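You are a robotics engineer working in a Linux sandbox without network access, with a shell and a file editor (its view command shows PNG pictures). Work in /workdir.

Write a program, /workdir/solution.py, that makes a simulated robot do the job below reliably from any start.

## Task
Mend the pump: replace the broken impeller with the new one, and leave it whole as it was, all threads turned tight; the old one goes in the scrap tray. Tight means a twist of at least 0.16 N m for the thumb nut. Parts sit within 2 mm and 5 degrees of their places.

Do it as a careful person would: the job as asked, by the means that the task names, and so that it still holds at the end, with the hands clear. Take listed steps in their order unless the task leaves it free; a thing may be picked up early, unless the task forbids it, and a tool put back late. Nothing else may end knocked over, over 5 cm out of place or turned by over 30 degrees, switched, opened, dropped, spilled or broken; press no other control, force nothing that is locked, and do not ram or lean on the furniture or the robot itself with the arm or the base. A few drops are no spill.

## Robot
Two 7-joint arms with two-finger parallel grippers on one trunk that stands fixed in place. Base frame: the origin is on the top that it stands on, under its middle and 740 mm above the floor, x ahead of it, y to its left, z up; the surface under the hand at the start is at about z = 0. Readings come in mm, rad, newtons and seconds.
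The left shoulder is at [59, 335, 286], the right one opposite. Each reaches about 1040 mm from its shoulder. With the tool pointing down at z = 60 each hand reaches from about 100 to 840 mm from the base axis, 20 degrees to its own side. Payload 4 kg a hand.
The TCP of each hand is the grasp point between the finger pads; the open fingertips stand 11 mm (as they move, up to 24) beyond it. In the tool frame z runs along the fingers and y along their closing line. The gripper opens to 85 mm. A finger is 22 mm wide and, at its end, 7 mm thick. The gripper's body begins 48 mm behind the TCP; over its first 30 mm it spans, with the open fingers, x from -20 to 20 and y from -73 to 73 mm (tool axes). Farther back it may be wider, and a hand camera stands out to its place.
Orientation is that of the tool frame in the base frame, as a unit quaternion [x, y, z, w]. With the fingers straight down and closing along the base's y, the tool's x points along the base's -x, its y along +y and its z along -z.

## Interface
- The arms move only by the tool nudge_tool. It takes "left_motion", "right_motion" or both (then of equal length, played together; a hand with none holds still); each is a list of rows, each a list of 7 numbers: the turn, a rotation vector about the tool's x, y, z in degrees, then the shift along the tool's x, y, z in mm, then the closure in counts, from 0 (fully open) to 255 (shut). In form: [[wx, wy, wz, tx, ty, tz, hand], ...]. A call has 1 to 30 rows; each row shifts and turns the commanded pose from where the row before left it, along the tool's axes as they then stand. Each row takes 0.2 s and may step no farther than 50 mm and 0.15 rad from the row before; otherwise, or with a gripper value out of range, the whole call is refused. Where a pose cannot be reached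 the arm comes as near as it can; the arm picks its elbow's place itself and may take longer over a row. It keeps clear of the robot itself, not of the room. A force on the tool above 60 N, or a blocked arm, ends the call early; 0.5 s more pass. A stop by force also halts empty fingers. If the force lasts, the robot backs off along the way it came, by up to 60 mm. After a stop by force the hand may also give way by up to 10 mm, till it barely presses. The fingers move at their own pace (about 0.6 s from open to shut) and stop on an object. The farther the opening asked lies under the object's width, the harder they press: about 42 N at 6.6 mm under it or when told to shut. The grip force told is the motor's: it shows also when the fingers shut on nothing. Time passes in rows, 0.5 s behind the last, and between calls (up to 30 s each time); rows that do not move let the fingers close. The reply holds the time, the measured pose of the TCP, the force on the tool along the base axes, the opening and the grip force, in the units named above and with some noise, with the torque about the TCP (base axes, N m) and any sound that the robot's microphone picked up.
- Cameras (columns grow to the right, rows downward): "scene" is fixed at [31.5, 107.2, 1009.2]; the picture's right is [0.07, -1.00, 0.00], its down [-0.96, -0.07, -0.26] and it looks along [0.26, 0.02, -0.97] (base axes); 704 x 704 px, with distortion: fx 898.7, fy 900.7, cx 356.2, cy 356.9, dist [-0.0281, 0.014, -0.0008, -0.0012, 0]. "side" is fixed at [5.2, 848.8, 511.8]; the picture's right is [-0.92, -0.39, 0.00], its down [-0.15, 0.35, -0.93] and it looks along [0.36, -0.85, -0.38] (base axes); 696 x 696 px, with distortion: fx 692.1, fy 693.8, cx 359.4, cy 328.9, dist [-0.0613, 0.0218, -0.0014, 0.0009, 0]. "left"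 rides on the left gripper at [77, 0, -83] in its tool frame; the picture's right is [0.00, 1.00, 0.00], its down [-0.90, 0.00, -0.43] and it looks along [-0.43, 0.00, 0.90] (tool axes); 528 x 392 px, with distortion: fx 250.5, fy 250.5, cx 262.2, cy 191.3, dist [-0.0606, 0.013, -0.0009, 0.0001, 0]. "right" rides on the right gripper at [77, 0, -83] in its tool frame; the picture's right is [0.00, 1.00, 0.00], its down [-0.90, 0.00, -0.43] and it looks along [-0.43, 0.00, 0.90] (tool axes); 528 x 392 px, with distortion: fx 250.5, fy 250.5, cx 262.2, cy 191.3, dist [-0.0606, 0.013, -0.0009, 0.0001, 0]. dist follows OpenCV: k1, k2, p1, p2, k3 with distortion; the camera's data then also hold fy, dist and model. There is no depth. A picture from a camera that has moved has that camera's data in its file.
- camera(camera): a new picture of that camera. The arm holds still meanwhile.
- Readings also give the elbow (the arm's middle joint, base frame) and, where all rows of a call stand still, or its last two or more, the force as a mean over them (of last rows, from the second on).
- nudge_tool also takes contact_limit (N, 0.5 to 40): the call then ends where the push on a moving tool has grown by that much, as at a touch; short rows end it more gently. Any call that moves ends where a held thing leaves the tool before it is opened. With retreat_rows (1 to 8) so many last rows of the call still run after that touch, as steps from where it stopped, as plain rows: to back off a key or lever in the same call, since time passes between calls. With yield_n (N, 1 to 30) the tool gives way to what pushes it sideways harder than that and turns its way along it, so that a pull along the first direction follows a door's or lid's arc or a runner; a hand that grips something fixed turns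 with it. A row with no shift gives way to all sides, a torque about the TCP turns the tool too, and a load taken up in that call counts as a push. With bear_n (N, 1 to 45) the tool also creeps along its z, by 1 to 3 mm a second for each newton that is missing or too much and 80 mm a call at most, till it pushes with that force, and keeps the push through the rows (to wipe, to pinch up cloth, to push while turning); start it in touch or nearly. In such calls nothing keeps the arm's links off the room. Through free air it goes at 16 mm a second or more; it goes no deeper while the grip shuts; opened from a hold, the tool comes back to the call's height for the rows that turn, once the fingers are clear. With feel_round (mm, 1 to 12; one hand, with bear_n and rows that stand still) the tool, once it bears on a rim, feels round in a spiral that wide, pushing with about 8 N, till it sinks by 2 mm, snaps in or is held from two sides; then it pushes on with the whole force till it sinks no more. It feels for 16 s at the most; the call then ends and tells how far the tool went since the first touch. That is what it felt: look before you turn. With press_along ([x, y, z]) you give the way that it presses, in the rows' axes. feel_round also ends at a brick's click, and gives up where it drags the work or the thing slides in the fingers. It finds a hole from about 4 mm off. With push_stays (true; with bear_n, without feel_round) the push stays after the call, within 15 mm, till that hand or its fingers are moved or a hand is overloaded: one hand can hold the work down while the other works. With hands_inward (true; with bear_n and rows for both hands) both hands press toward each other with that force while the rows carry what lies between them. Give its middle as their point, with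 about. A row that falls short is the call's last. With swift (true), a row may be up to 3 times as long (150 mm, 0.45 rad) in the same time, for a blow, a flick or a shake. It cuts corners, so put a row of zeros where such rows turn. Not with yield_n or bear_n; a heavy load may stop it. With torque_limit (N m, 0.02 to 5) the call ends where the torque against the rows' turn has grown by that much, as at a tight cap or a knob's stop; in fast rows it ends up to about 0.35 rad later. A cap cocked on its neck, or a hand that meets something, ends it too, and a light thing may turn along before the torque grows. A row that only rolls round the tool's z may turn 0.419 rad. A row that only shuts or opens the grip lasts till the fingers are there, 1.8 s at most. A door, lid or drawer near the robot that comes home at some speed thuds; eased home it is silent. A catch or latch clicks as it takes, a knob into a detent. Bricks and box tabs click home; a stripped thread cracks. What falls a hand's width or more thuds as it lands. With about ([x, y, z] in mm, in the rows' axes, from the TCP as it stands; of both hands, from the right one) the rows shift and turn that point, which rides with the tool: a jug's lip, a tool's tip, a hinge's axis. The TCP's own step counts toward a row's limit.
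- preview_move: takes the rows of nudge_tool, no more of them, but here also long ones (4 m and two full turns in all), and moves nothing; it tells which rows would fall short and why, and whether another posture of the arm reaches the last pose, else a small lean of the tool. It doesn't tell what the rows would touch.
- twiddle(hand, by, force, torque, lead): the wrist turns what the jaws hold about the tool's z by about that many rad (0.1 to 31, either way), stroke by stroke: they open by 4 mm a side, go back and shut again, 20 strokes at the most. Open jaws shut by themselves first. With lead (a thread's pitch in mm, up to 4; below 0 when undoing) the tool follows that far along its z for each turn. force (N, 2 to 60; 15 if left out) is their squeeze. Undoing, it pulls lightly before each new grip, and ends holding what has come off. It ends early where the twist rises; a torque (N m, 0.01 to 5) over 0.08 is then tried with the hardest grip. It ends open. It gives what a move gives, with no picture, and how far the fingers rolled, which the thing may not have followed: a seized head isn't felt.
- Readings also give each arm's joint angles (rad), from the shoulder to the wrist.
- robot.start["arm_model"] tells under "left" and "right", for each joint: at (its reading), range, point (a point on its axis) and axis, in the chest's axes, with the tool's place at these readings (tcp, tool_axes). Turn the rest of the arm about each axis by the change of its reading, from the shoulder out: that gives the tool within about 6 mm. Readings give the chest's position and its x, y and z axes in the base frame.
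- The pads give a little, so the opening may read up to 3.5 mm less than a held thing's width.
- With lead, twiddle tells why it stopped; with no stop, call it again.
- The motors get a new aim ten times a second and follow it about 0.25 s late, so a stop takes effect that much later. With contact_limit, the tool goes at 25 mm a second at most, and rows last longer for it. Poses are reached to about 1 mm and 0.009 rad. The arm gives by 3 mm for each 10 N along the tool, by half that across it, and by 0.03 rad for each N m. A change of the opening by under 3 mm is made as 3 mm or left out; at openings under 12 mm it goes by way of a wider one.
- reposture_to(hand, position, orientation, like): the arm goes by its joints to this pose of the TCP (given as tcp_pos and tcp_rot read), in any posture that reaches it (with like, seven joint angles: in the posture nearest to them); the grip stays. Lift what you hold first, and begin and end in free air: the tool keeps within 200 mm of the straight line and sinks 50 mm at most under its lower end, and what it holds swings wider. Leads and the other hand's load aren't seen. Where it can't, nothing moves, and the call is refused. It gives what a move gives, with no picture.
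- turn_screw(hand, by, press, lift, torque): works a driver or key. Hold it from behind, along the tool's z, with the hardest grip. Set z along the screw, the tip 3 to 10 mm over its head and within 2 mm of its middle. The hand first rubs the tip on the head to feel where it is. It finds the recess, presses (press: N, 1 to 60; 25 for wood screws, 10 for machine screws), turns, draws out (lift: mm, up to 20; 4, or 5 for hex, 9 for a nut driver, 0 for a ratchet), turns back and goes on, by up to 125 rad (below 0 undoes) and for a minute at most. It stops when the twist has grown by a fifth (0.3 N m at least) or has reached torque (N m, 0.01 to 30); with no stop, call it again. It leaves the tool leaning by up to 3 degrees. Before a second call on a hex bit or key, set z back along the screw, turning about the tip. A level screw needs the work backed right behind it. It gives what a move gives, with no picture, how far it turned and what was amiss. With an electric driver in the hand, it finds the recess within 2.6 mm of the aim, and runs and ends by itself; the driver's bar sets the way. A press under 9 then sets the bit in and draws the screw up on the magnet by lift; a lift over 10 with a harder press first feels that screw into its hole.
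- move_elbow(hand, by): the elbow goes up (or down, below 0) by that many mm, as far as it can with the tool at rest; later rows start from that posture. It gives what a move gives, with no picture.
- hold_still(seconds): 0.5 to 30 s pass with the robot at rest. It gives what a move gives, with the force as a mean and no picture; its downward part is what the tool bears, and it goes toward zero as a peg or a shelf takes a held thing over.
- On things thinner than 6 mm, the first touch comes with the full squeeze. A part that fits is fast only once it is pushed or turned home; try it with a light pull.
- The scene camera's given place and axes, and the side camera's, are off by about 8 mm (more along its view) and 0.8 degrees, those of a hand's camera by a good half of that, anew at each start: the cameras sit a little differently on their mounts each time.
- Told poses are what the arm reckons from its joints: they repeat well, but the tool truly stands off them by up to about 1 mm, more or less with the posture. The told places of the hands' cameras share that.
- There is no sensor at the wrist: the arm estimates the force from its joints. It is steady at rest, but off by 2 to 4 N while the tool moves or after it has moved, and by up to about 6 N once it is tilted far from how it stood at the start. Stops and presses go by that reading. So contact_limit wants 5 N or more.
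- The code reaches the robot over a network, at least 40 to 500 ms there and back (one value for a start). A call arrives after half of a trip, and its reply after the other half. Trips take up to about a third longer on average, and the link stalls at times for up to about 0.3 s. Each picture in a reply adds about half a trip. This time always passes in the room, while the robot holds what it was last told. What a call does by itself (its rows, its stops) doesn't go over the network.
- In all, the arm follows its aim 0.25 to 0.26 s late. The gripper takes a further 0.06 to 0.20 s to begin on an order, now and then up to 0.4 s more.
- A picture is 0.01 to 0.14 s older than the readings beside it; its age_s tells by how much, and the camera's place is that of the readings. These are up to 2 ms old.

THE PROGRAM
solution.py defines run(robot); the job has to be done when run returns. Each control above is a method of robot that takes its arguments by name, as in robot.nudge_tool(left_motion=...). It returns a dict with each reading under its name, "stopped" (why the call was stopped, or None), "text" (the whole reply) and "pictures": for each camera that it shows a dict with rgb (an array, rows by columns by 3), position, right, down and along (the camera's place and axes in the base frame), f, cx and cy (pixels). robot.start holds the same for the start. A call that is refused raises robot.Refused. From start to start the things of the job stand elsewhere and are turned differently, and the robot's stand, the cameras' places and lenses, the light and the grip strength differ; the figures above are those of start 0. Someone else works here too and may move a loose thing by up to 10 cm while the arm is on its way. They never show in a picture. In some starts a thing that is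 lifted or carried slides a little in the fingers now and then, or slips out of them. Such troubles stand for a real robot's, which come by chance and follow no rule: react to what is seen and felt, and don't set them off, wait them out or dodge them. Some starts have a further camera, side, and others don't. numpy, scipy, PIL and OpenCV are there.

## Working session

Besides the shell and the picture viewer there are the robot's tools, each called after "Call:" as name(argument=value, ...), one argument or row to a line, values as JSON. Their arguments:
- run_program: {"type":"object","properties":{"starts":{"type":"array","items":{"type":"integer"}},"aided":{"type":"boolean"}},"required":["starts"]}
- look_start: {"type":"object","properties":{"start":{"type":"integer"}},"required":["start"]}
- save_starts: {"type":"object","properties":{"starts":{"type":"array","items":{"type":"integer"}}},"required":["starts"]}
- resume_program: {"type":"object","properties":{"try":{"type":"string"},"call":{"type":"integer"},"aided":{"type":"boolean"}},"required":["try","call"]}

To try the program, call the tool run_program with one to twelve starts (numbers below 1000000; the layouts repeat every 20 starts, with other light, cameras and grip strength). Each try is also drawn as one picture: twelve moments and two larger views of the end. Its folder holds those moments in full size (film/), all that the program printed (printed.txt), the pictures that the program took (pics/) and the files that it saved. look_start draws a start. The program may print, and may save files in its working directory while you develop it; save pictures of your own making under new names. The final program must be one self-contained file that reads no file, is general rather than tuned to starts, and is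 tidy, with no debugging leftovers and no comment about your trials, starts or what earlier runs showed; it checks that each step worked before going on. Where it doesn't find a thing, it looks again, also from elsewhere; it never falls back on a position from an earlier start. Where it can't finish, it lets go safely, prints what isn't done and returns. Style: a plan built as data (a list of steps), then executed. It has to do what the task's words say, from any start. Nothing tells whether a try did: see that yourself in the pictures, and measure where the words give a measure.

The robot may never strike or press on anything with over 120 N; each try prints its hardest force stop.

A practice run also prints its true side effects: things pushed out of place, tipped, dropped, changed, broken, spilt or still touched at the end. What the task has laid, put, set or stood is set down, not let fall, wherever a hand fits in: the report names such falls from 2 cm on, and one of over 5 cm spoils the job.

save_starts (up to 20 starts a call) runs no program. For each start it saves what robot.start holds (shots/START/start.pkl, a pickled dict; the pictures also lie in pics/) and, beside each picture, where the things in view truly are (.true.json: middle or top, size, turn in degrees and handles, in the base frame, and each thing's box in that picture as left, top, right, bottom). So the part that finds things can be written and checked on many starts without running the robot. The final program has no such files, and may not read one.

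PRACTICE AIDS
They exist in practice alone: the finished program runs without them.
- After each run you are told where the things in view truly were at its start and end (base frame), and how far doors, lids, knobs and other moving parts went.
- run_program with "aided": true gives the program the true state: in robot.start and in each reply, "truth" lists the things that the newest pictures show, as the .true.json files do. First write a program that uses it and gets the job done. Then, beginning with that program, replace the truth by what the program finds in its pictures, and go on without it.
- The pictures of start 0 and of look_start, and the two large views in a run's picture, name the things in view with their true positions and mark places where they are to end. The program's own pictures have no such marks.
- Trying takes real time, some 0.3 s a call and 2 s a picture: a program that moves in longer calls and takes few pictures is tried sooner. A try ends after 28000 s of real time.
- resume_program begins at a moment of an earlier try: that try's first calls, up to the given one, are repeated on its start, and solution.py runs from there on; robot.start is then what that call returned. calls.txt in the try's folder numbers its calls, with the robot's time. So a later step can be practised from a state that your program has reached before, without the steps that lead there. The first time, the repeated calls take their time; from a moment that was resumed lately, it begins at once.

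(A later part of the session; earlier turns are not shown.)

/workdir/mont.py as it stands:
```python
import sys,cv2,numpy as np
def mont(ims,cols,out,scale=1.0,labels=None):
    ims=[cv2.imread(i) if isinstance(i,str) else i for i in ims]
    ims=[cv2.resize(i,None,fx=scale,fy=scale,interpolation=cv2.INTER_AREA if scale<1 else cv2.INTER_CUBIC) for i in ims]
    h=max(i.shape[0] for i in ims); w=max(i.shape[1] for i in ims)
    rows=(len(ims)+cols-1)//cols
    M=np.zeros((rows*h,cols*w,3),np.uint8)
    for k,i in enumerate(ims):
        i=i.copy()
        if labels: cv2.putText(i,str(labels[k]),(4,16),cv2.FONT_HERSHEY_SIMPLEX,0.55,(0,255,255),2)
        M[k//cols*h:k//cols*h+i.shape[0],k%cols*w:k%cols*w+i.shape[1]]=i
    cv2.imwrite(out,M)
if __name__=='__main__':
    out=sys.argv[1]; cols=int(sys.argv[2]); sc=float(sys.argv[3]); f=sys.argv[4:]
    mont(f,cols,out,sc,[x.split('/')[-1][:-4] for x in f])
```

View /workdir/v/a.png

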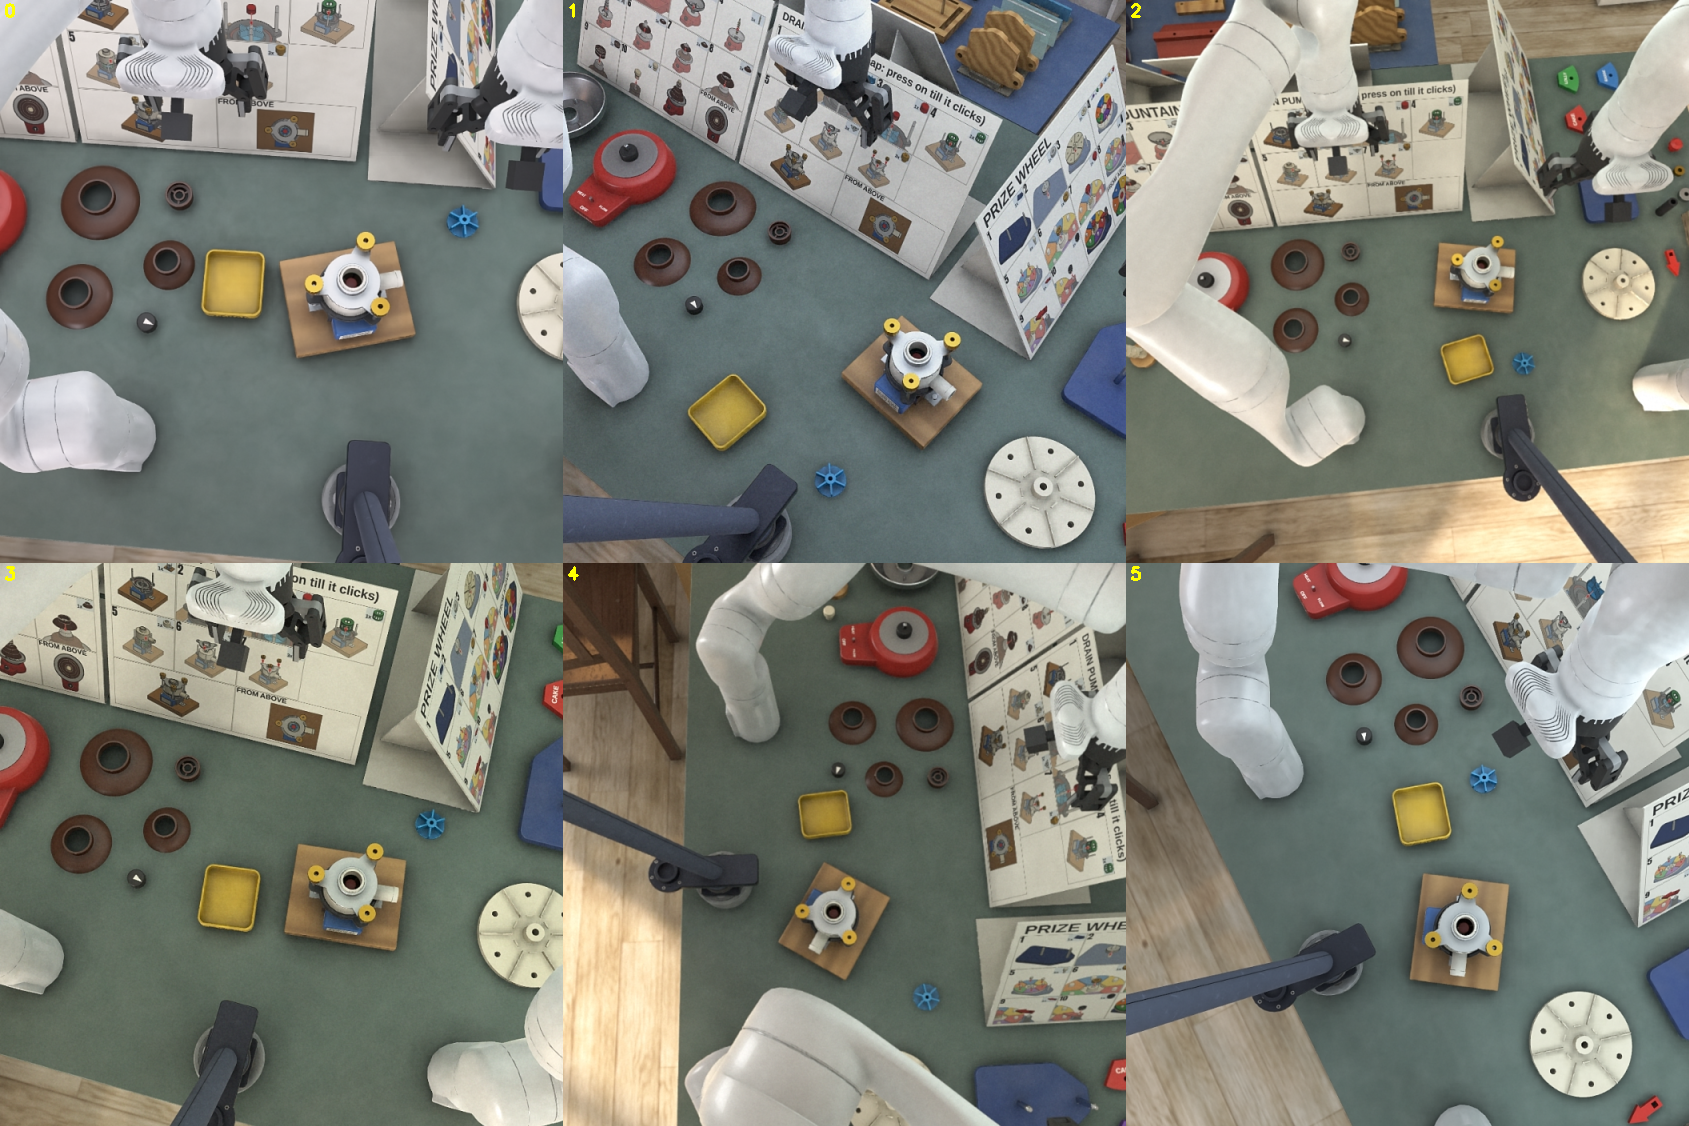

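View /workdir/v/b.png

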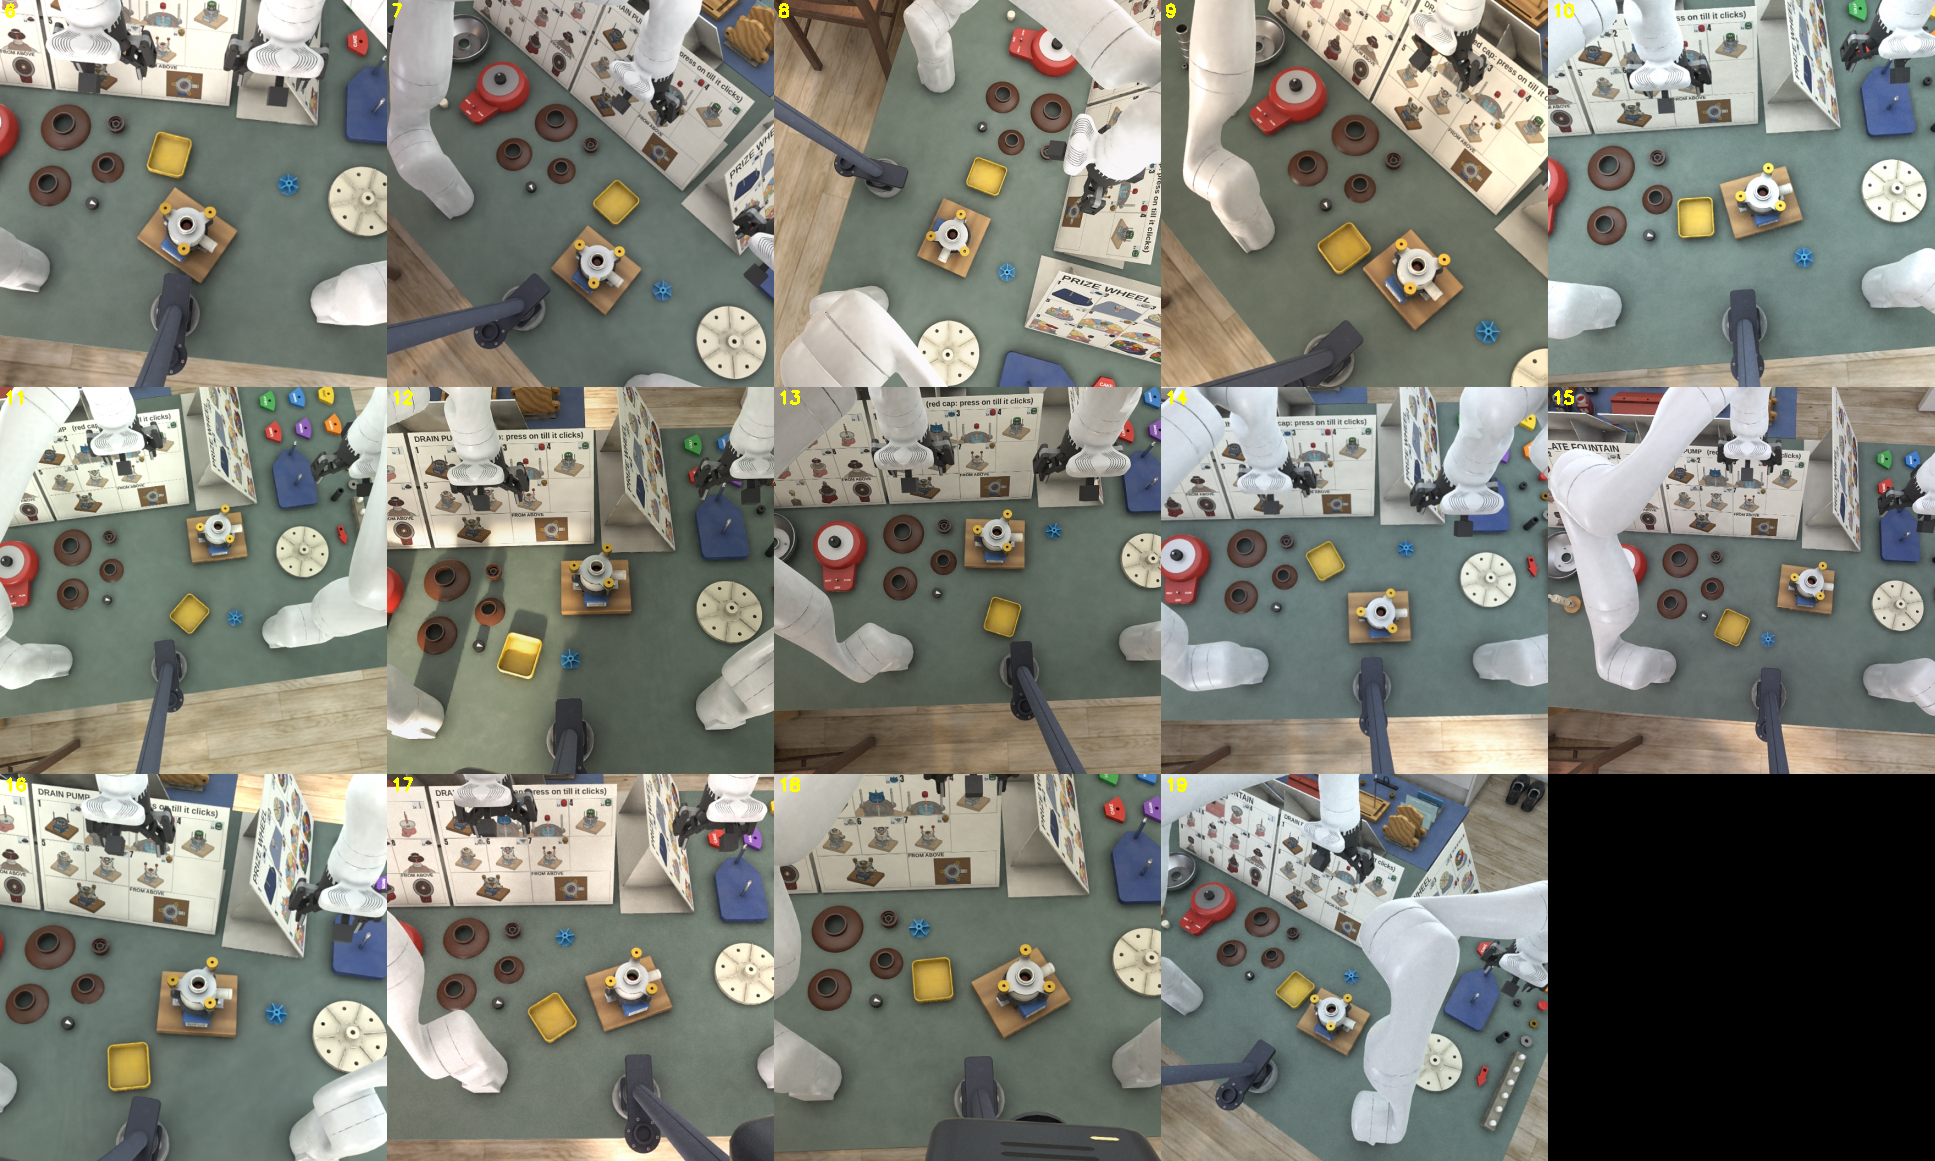

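```bash
cd /workdir; cat > lib0.py <<'E'
import numpy as np, cv2, json, time
from scipy.spatial.transform import Rotation as Rot
np.set_printoptions(precision=2,suppress=True,linewidth=160)
DOWN=np.diag([-1.,1.,-1.])
def Rz(a): return Rot.from_euler('z',a,degrees=True).as_matrix()
def Ry(a): return Rot.from_euler('y',a,degrees=True).as_matrix()
def Rx(a): return Rot.from_euler('x',a,degrees=True).as_matrix()
def down(yaw=0,pitch=0): return Rz(yaw)@Ry(-pitch)@DOWN
class Arm:
    def __init__(s,robot,side):
        s.r=robot; s.side=side; s.grip=0; s.upd(robot.start)
        s.grip=0 if s.w>80 else 255 if s.ff>3 else int(round((85-s.w)*3))
    def upd(s,o):
        s.o=o; h=s.side
        s.p=np.array(o[h+'_tcp_pos'],float); s.R=Rot.from_quat(o[h+'_tcp_rot']).as_matrix()
        s.F=np.array(o[h+'_contact_force']); s.T=np.array(o[h+'_torque']); s.w=o[h+'_grip_width']; s.ff=o[h+'_finger_force']; s.q=np.array(o[h+'_joint angles'])
        return o
    def show(s,tag=''):
        e=Rot.from_matrix(s.R@DOWN.T).as_euler('ZYX',degrees=True)
        extra=[l for l in s.o['text'].split('\n') if not l.startswith(('left_','right_','chest','clock'))]
        print(f"{tag:14s} t={s.o['clock']:.1f} p={s.p} ypr={e} F={s.F} T={s.T} w={s.w} ff={s.ff} q={s.q} stop={s.o['stopped']} {extra}")
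    def rows(s,way,step=40,ang=0.13,grip=None):
        p,R=s.p.copy(),s.R.copy(); rows=[]
        g=s.grip if grip is None else grip
        for p1,R1 in way:
            p1=np.array(p1,float); rv=Rot.from_matrix(R.T@R1).as_rotvec()
            n=max(1,int(np.ceil(max(np.linalg.norm(p1-p)/step,np.linalg.norm(rv)/ang))))
            d=(p1-p)/n; dR=Rot.from_rotvec(rv/n).as_matrix()
            for i in range(n):
                rows.append([*np.degrees(rv/n),*(R.T@d),g]); R=R@dR
            p=p1
        return [[float(v) for v in r] for r in rows]
    def play(s,rows,**k):
        for i in range(0,len(rows),30):
            o=s.upd(s.r.nudge_tool(**{s.side+'_motion':rows[i:i+30]},**k)); s.grip=rows[min(i+29,len(rows)-1)][6]
            if o['stopped']: break
        return o
    def go(s,p,R=None,step=40,grip=None,**k):
        return s.play(s.rows([(p,s.R if R is None else R)],step,grip=grip),**k)
    def hand(s,g,n=1): return s.play([[0,0,0,0,0,0,g]]*n)
    def width(s,w,n=1): return s.hand(int(round((85-w)*3)),n)
    def cam(s,name=None): 
        o=s.upd(s.r.camera(camera=name or s.side)); return o['pictures'][name or s.side]
    def look_at(s,target,dist,yaw,pitch):
        R=down(yaw,pitch); al=R@np.array([-0.429,0,0.903]); c=np.array(target)-dist*al
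        return c-R@np.array([77,0,-83.]),R
E
cat > mk.sh <<'E'
#!/bin/bash
cat lib0.py "$1" > solution.py
E
chmod +x mk.sh
cat > e1.py <<'E'
def run(robot):
    L=Arm(robot,'left'); R=Arm(robot,'right')
    print(robot.start.keys())
    for tgt,d in [((589,240,133),290),((620,330,170),190),((620,150,170),190),((560,330,90),190),((560,150,90),190)]:
        p,Q=L.look_at(tgt,d,0,30); o=L.go(p,Q); L.show('leaf'); print(list(o['pictures'])); L.cam()
    print(o['text'])
    L.go([400,330,330],down())
    for yaw,pitch,d in [(0,-25,220),(0,0,190),(0,20,210),(60,20,210),(120,20,210)]:
        p,Q=R.look_at((275,33,100),d,yaw,pitch); R.go([*p[:2],max(p[2],260)],Q); o=R.go(p,Q); R.show('pump'); R.cam()
    R.go([*R.p[:2],300]);
    p,Q=R.look_at((408,-134,10),150,0,0); R.go([*p[:2],250],Q); R.go(p,Q); R.show('imp'); R.cam()
    R.go([*R.p[:2],300]);
E
./mk.sh e1.py
```

```text
(no output)
```

Call:
run_program(
  starts=[0],
  aided=true,
)

```text
start 0: the program crashed; ended at 2 s after 2 calls; force stops 0; side effects: none; picture: runs/002_start0/film.png
truly, at the start (base frame, mm): pump motor middle [275.0, 33.0, 61.0], turned -75.0 degrees; new impeller middle [408.0, -134.0, 8.0], turned -175.0 degrees; coin trap middle [275.0, 33.0, 86.0], turned -75.0 degrees; pump housing middle [279.0, 17.0, 97.0], turned -75.0 degrees; clamp ring middle [272.0, 44.0, 116.0], turned -75.0 degrees; lock cap middle [275.0, 33.0, 94.0], turned -75.0 degrees; thumb nut middle [324.0, 20.0, 123.0], turned -75.0 degrees; thumb nut middle [262.0, 83.0, 123.0], turned -75.0 degrees; thumb nut middle [239.0, -3.0, 123.0], turned -75.0 degrees; broken impeller middle [275.0, 33.0, 79.0], turned -75.0 degrees; scrap tray top [285.0, 196.0, 4.0], turned -89.0 degrees;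 pump leaflet middle [589.0, 240.0, 133.0], turned -90.0 degrees; crown middle [415.0, 290.0, 9.0], turned -90.0 degrees; small tier middle [310.0, 295.0, 12.0], turned -90.0 degrees; scrap tray middle [285.0, 196.0, 11.0], turned -89.0 degrees; large tier middle [400.0, 410.0, 13.0], turned -90.0 degrees
truly, at the end (base frame, mm): pump motor middle [275.0, 33.0, 61.0], turned -75.0 degrees; new impeller middle [408.0, -134.0, 8.0], turned -175.0 degrees; coin trap middle [275.0, 33.0, 86.0], turned -75.0 degrees; pump housing middle [279.0, 17.0, 97.0], turned -75.0 degrees; clamp ring middle [272.0, 44.0, 116.0], turned -75.0 degrees; lock cap middle [275.0, 33.0, 94.0], turned -75.0 degrees; thumb nut middle [324.0, 20.0, 123.0], turned -75.0 degrees; thumb nut middle [262.0, 83.0, 123.0], turned -75.0 degrees; thumb nut middle [239.0, -3.0, 123.0], turned -75.0 degrees; broken impeller middle [275.0, 33.0, 79.0], turned -75.0 degrees; scrap tray top [285.0, 196.0, 4.0], turned -89.0 degrees; pump leaflet middle [589.0, 240.0, 133.0], turned -90.0 degrees; crown middle [415.0, 290.0, 9.0], turned -90.0 degrees; small tier middle [310.0, 295.0, 12.0], turned -90.0 degrees; large tier middle [400.0, 410.0, 13.0], turned -90.0 degrees; scrap tray middle [285.0, 196.0, 11.0], turned -89.0 degrees
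dict_keys(['stopped', 'text', 'clock', 'left_tcp_pos', 'left_tcp_rot', 'left_contact_force', 'left_torque', 'left_grip_width', 'left_finger_force', 'left_joint angles', 'left_elbow', 'right_tcp_pos', 'right_tcp_rot', 'right_contact_force', 'right_torque', 'right_grip_width', 'right_finger_force', 'right_joint angles', 'right_elbow', 'chest position', 'chest axes', 'truth', 'pictures', 'arm_model'])
leaf           t=1.7 p=[458.4 240.6 264.2] ypr=[  0.26 -29.91  -0.07] F=[ 0.1 -0.3  0. ] T=[-0.03  0.29  0.14] w=85.0 ff=0.1 q=[-0.27  0.02 -0.62  2.15  0.37  0.52  2.52] stop=None ["left joints allow a turn about the tool's z of: [0.524, -5.585]"]
[]
Traceback (most recent call last):
  File "solution.py", line 51, in run
    p,Q=L.look_at(tgt,d,0,30); o=L.go(p,Q); L.show('leaf'); print(list(o['pictures'])); L.cam()
                                                                                        ~~~~~^^
  File "solution.py", line 43, in cam
    o=s.upd(s.r.camera(camera=name or s.side)); return o['pictures'][name or s.side]
  File "solution.py", line 15, in upd
    s.p=np.array(o[h+'_tcp_pos'],float); s.R=Rot.from_quat(o[h+'_tcp_rot']).as_matrix()
                 ~^^^^^^^^^^^^^^
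KeyError: 'left_tcp_pos'
```

```bash
cd /workdir; python3 - <<'E'
s=open('lib0.py').read()
s=s.replace("o=s.upd(s.r.camera(camera=name or s.side)); return","o=s.r.camera(camera=name or s.side); s.truth=o.get('truth'); s.camo=o; return")
open('lib0.py','w').write(s)
s=open('e1.py').read()
s=s.replace("    print(o['text'])\n","    print(o['text']); print(L.camo.keys(), L.camo['text'])\n").replace("    print(robot.start.keys())\n","").replace(" print(list(o['pictures']));","")
open('e1.py','w').write(s)
E
./mk.sh e1.py
```

```text
(no output)
```

Call:
run_program(
  starts=[0],
  aided=true,
)

```text
start 0: the program ran to its end; ended at 42 s after 31 calls; force stops 0; side effects: none; picture: runs/003_start0/film.png
truly, at the start (base frame, mm): pump motor middle [275.0, 33.0, 61.0], turned -75.0 degrees; new impeller middle [408.0, -134.0, 8.0], turned -175.0 degrees; coin trap middle [275.0, 33.0, 86.0], turned -75.0 degrees; pump housing middle [279.0, 17.0, 97.0], turned -75.0 degrees; clamp ring middle [272.0, 44.0, 116.0], turned -75.0 degrees; lock cap middle [275.0, 33.0, 94.0], turned -75.0 degrees; thumb nut middle [324.0, 20.0, 123.0], turned -75.0 degrees; thumb nut middle [262.0, 83.0, 123.0], turned -75.0 degrees; thumb nut middle [239.0, -3.0, 123.0], turned -75.0 degrees; broken impeller middle [275.0, 33.0, 79.0], turned -75.0 degrees; scrap tray top [285.0, 196.0, 4.0], turned -89.0 degrees; pump leaflet middle [589.0, 240.0, 133.0], turned -90.0 degrees; crown middle [415.0, 290.0, 9.0], turned -90.0 degrees; small tier middle [310.0, 295.0, 12.0], turned -90.0 degrees; scrap tray middle [285.0, 196.0, 11.0], turned -89.0 degrees; large tier middle [400.0, 410.0, 13.0], turned -90.0 degrees
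truly, at the end (base frame, mm): pump motor middle [275.0, 33.0, 61.0], turned -75.0 degrees; new impeller middle [408.0, -134.0, 8.0], turned -175.0 degrees; coin trap middle [275.0, 33.0, 86.0], turned -75.0 degrees; pump housing middle [279.0, 17.0, 97.0], turned -75.0 degrees; clamp ring middle [272.0, 44.0, 116.0], turned -75.0 degrees; lock cap middle [275.0, 33.0, 94.0], turned -75.0 degrees; thumb nut middle [324.0, 20.0, 123.0], turned -75.0 degrees; thumb nut middle [262.0, 83.0, 123.0], turned -75.0 degrees; thumb nut middle [239.0, -3.0, 123.0], turned -75.0 degrees; broken impeller middle [275.0, 33.0, 79.0], turned -75.0 degrees; scrap tray top [285.0, 196.0, 4.0], turned -89.0 degrees; pump leaflet middle [589.0, 240.0, 133.0], turned -90.0 degrees; crown middle [415.0, 290.0, 9.0], turned -90.0 degrees; large tier middle [400.0, 410.0, 13.0], turned -90.0 degrees; small tier middle [310.0, 295.0, 12.0], turned -90.0 degrees; prize wheel leaflet middle [675.0, -87.0, 133.0], turned 0.0 degrees
 -29.91  -0.07] F=[-0.3  0.   1. ] T=[0.08 0.27 0.09] w=85.0 ff=0.1 q=[0.55 0.37 0.02 2.1  0.88 0.33 1.81] stop=None ["left joints allow a turn about the tool's z of: [1.571, -6.283]"]
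clock: 11.9
left_tcp_pos: [512.5, 151.1, 163.6]
left_tcp_rot: [-0.002, 0.966, 0.0, 0.258]
left_contact_force: [-0.3, 0.0, 1.0]
left_torque: [0.08, 0.27, 0.09]
left_grip_width: 85.0
left_finger_force: 0.1
left_joint angles: [0.552, 0.37, 0.017, 2.1, 0.881, 0.33, 1.806]
left_elbow: [193.0, 254.8, 678.0]
right_tcp_pos: [366.6, -84.8, 349.1]
right_tcp_rot: [0.0, 1.0, 0.0, 0.0]
right_contact_force: [0.2, -0.1, 0.1]
right_torque: [0.0, 0.01, 0.01]
right_grip_width: 85.0
right_finger_force: 0.1
right_joint angles: [0.429, 0.209, -0.307, 1.497, 0.063, 1.443, 2.403]
right_elbow: [140.0, -300.0, 698.1]
left joints allow a turn about the tool's z of: [1.571, -6.283]
chest position: [0.1, -0.1, 285.9]
chest axes: [[1.0, 0.0, 0.0], [0.0, 1.0, 0.0], [0.0, 0.0, 1.0]]
dict_keys(['stopped', 'text', 'taken', 'truth', 'pictures']) taken
pump           t=18.0 p=[308.   33.4 211.6] ypr=[-0.12 24.96 -0.03] F=[-1.1 -1.1 -0.4] T=[ 0.16 -0.2   0.08] w=85.0 ff=0.1 q=[ 0.54  0.65 -0.38  1.4  -0.11  1.41  2.29] stop=None ["right joints allow a turn about the tool's z of: [6.109, -1.745]"]
pump           t=20.8 p=[270.   32.4 187.8] ypr=[ 0.   -0.11 -0.11] F=[ 0.8 -0.2 -1. ] T=[0.21 0.16 0.02] w=85.0 ff=0.1 q=[ 0.81  0.41 -0.33  1.77  0.16  0.98  1.94] stop=None ["right joints allow a turn about the tool's z of: [5.934, -2.094]"]
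pump           t=23.4 p=[225.5  32.3 194.5] ypr=[  0.54 -20.15  -0.45] F=[ 0.8 -1.3 -0.7] T=[0.26 0.08 0.2 ] w=85.0 ff=0.0 q=[ 1.2   0.32 -0.27  1.95  0.56  0.92  1.35] stop=None ["right joints allow a turn about the tool's z of: [5.585, -2.269]"]
pump           t=28.5 p=[249.8  -9.7 196.5] ypr=[ 59.77 -19.62   0.15] F=[ 0.9 -0.9 -0.9] T=[0.25 0.06 0.1 ] w=85.0 ff=0.1 q=[-0.07  0.43 -1.42  2.21  0.85  0.68  2.3 ] stop=None ["right joints allow a turn about the tool's z of: [6.283, -1.222]"]
pump           t=33.0 p=[299.3 -10.3 196. ] ypr=[120.12 -19.79  -0.44] F=[-0.3 -0.1 -1. ] T=[0.13 0.1  0.07] w=85.0 ff=0.0 q=[ 0.18  1.66 -2.42  1.94  1.34  2.05  3.06] stop=None ["right joints allow a turn about the tool's z of: [6.283, 0.0]"]
imp            t=40.3 p=[ 419.2 -134.2   61.6] ypr=[-0.23  0.23 -0.23] F=[-0.8 -2.   0.6] T=[ 0.33 -0.06  0.  ] w=85.0 ff=0.1 q=[-0.26  1.27 -1.51  1.93  1.31  1.41  1.5 ] stop=None ["right joints allow a turn about the tool's z of: [6.283, -1.571]"]
```

```bash
cd /workdir; ls runs/003_start0 runs/003_start0/pics runs/003_start0/film; head -20 runs/003_start0/calls.txt | cut -c1-200; python3 - <<'E'
import glob,cv2
from mont import *
f=sorted(glob.glob('runs/003_start0/pics/*left.png'))
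f=[x for x in f if '000_' not in x]
mont([cv2.rotate(cv2.imread(x),cv2.ROTATE_180) for x in f[1:]],2,'v/a.png',1.8)
cv2.imwrite('v/c.png',cv2.resize(cv2.rotate(cv2.imread(f[0]),cv2.ROTATE_180),None,fx=2.5,fy=2.5,interpolation=cv2.INTER_CUBIC))
f=sorted(glob.glob('runs/003_start0/pics/*right.png'))
f=[x for x in f if '000_' not in x]
mont([cv2.rotate(cv2.imread(x),cv2.ROTATE_180)[60:340,100:430] for x in f],3,'v/b.png',2)
E
```

```text
runs/003_start0:
calls.txt
film
film.png
pics
printed.txt
solution.py

runs/003_start0/film:
00_0s.png
01_6s.png
02_6s.png
03_12s.png
04_18s.png
05_23s.png
06_23s.png
07_29s.png
08_34s.png
09_40s.png
10_40s.png
11_42s.png

runs/003_start0/pics:
000_left.json
000_left.png
000_right.json
000_right.png
000_scene.json
000_scene.png
000_side.json
000_side.png
002_left.json
002_left.png
004_left.json
004_left.png
007_left.json
007_left.png
009_left.json
009_left.png
012_left.json
012_left.png
017_right.json
017_right.png
020_right.json
020_right.png
024_right.json
024_right.png
028_right.json
028_right.png
031_right.json
031_right.png
037_right.json
037_right.png
1 1.7 s nudge_tool
2 1.9 s camera
3 4.2 s nudge_tool
4 4.4 s camera
5 6.3 s nudge_tool
6 6.5 s camera
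7 9.2 s nudge_tool
8 9.4 s camera
9 11.9 s nudge_tool
10 12.1 s camera
11 15.3 s nudge_tool
12 16.9 s nudge_tool
13 18.0 s nudge_tool
14 18.1 s camera
15 19.7 s nudge_tool
16 20.8 s nudge_tool
17 20.9 s camera
18 22.3 s nudge_tool
19 23.4 s nudge_tool
20 23.5 s camera
```

View /workdir/v/a.png

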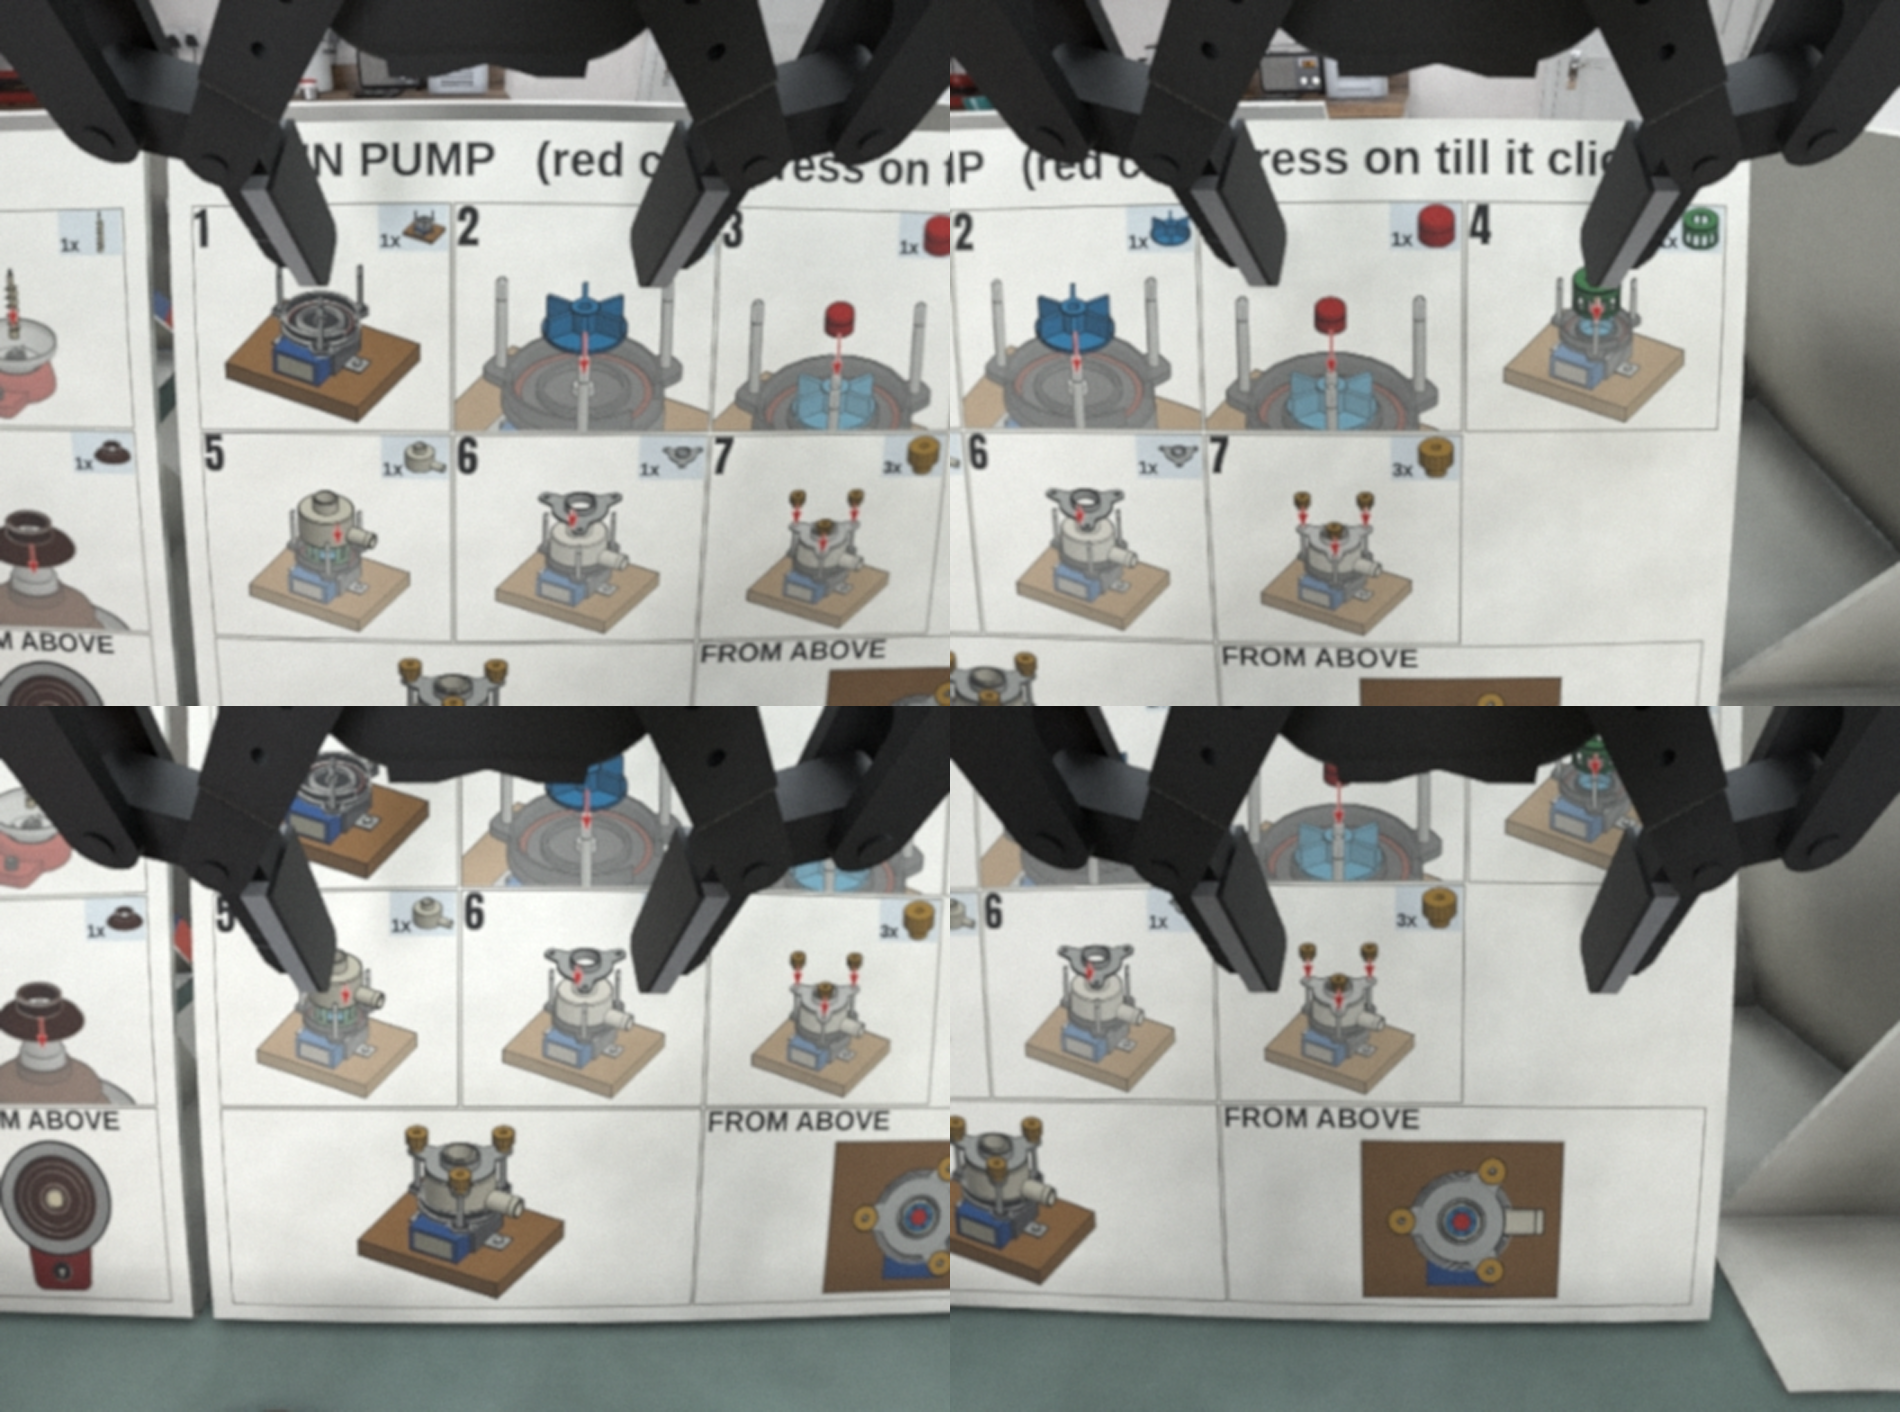

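View /workdir/v/b.png

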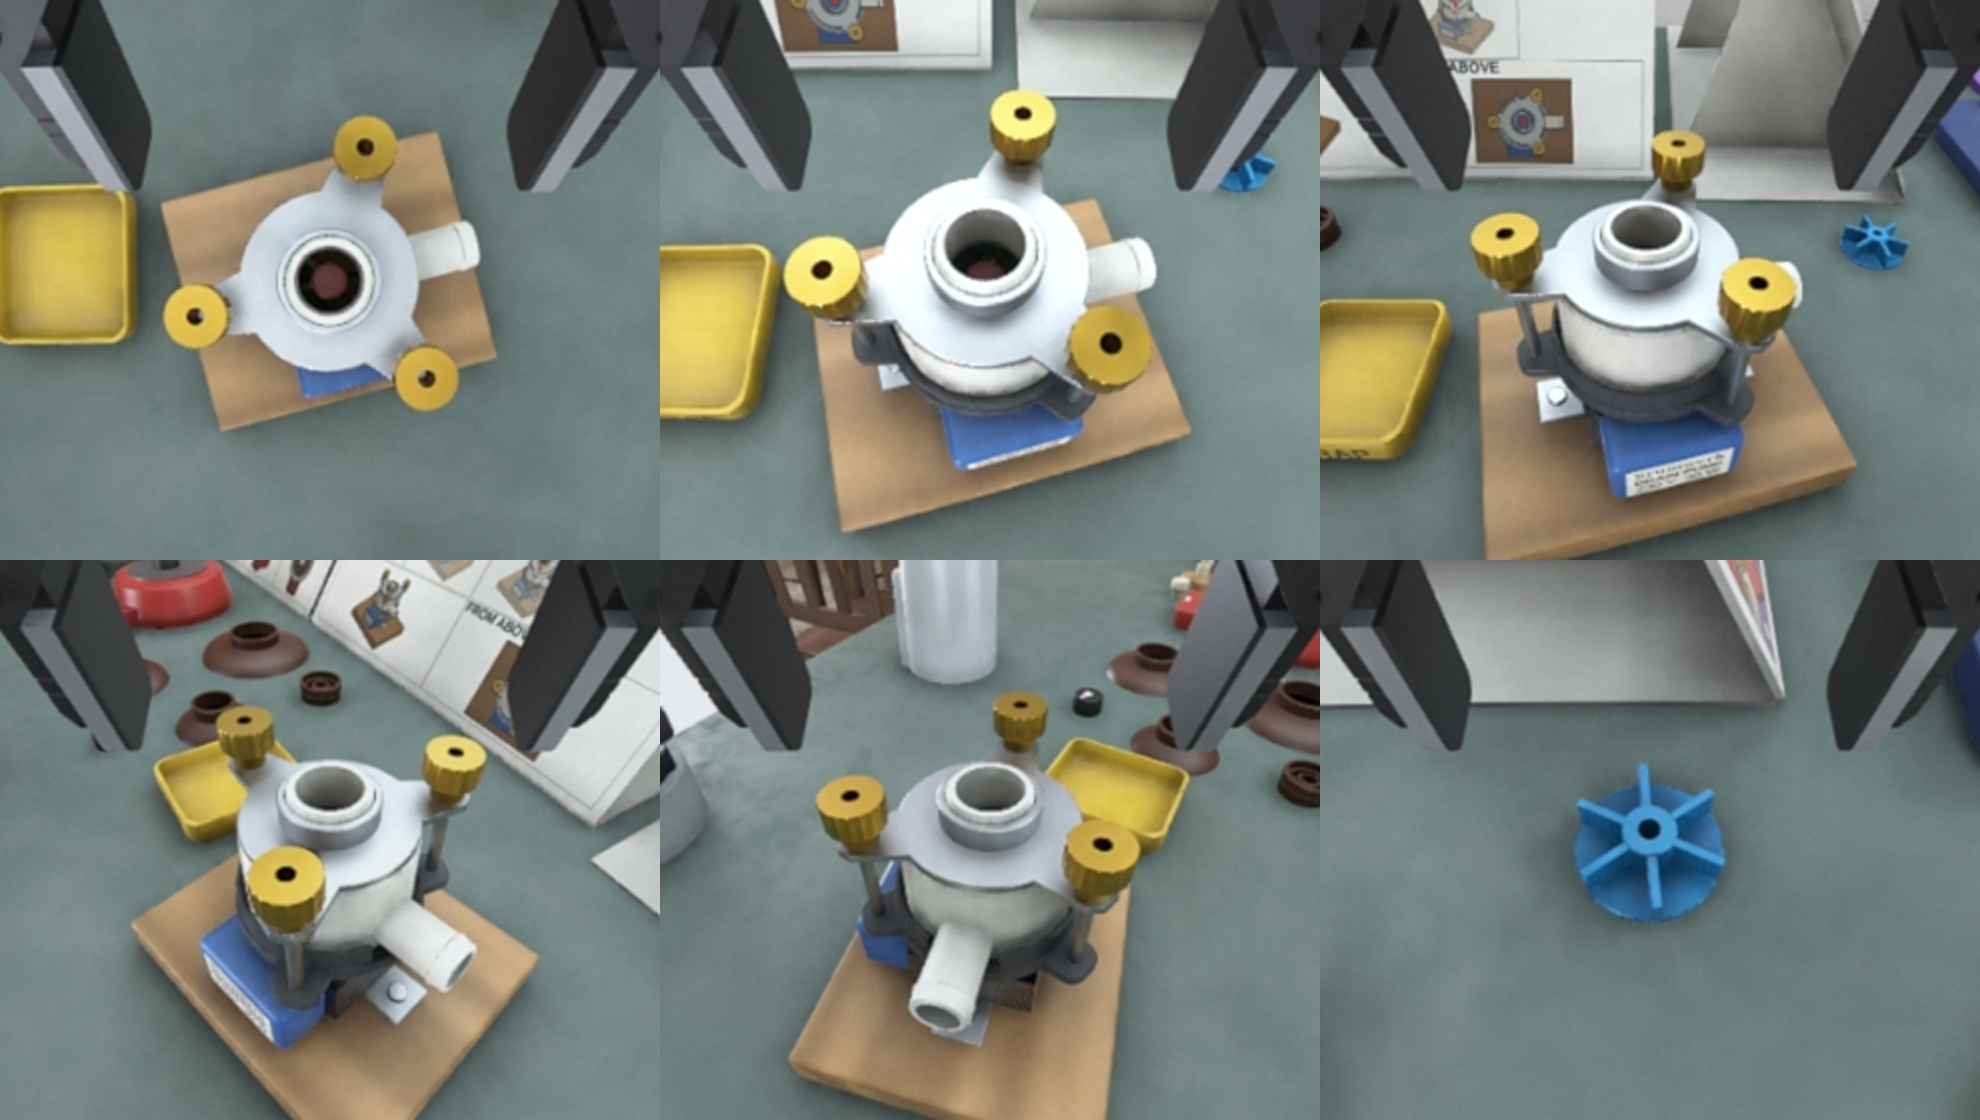

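View /workdir/runs/003_start0/film.png

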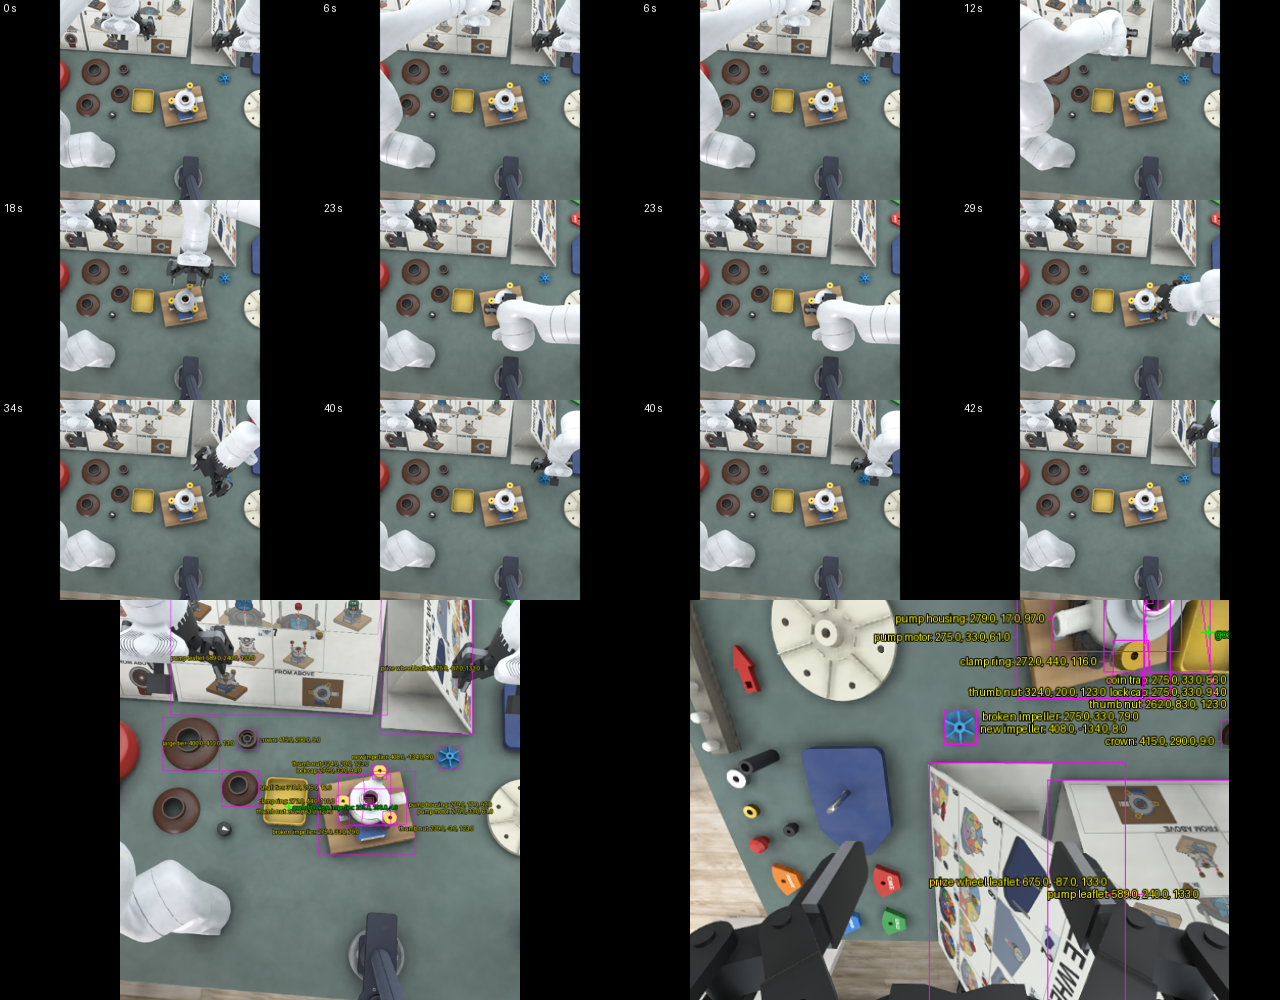

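```bash
cd /workdir; python3 - <<'E'
s=open('lib0.py').read()
s=s.replace("""        extra=[l for l in s.o['text'].split('\\n') if not l.startswith(('left_','right_','chest','clock'))]""","""        extra=[l for l in s.o['text'].split('\\n') if not l.startswith(('left','right','chest','clock'))]""")
s=s.replace("""p={s.p} ypr={e} F={s.F} T={s.T} w={s.w} ff={s.ff} q={s.q} stop={s.o['stopped']} {extra}")""","""p={s.p} ypr={e.round(1)} F={s.F} T={s.T} w={s.w} ff={s.ff} {s.o['stopped'] or ''} {extra or ''}")""")
s+='''
    def tw(s,**k): o=s.upd(s.r.twiddle(hand=s.side,**k)); s.grip=int(round((85-s.w)*3)) if s.ff<2 else 255; return o
    def still(s,t=0.5): return s.upd(s.r.hold_still(seconds=t))
def things(truth,names=None):
    if isinstance(truth,dict):
        truth=truth.get('things',truth)
    for t in truth:
        if 'centre' in t and (t['name'] in (names or ('pump motor','new impeller','coin trap','pump housing','clamp ring','lock cap','thumb nut','broken impeller'))): print('    ',t['name'],t['centre'],t['yaw'],t['tilt'],t['foot_top_z'])
'''
open('lib0.py','w').write(s)
E
cat > e2.py <<'E'
def run(robot):
    L=Arm(robot,'left'); R=Arm(robot,'right')
    print(type(robot.start['truth']), str(robot.start['truth'])[:300])
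    R.go([200,-130,250],down()); 
    for g in (0,90,180,255):
        R.go([200,-130,40],down(),grip=g); R.hand(g); R.show('above')
        R.go([200,-130,0],step=2,contact_limit=5); R.show('touch%d'%g); R.still(); R.show('still')
        R.hand(g); R.show('zero row')
    R.go([200,-130,200],down(),grip=135); R.go([239,-3,200],down()); R.show('over'); R.cam()
    R.go([239,-3,147],down()); R.show('at'); R.cam()
    R.tw(by=-6.28,force=40,torque=0.5,lead=-1.0); R.show('tw'); print(R.o['text']); R.cam(); things(R.truth,['thumb nut'])
E
./mk.sh e2.py
```

```text
(no output)
```

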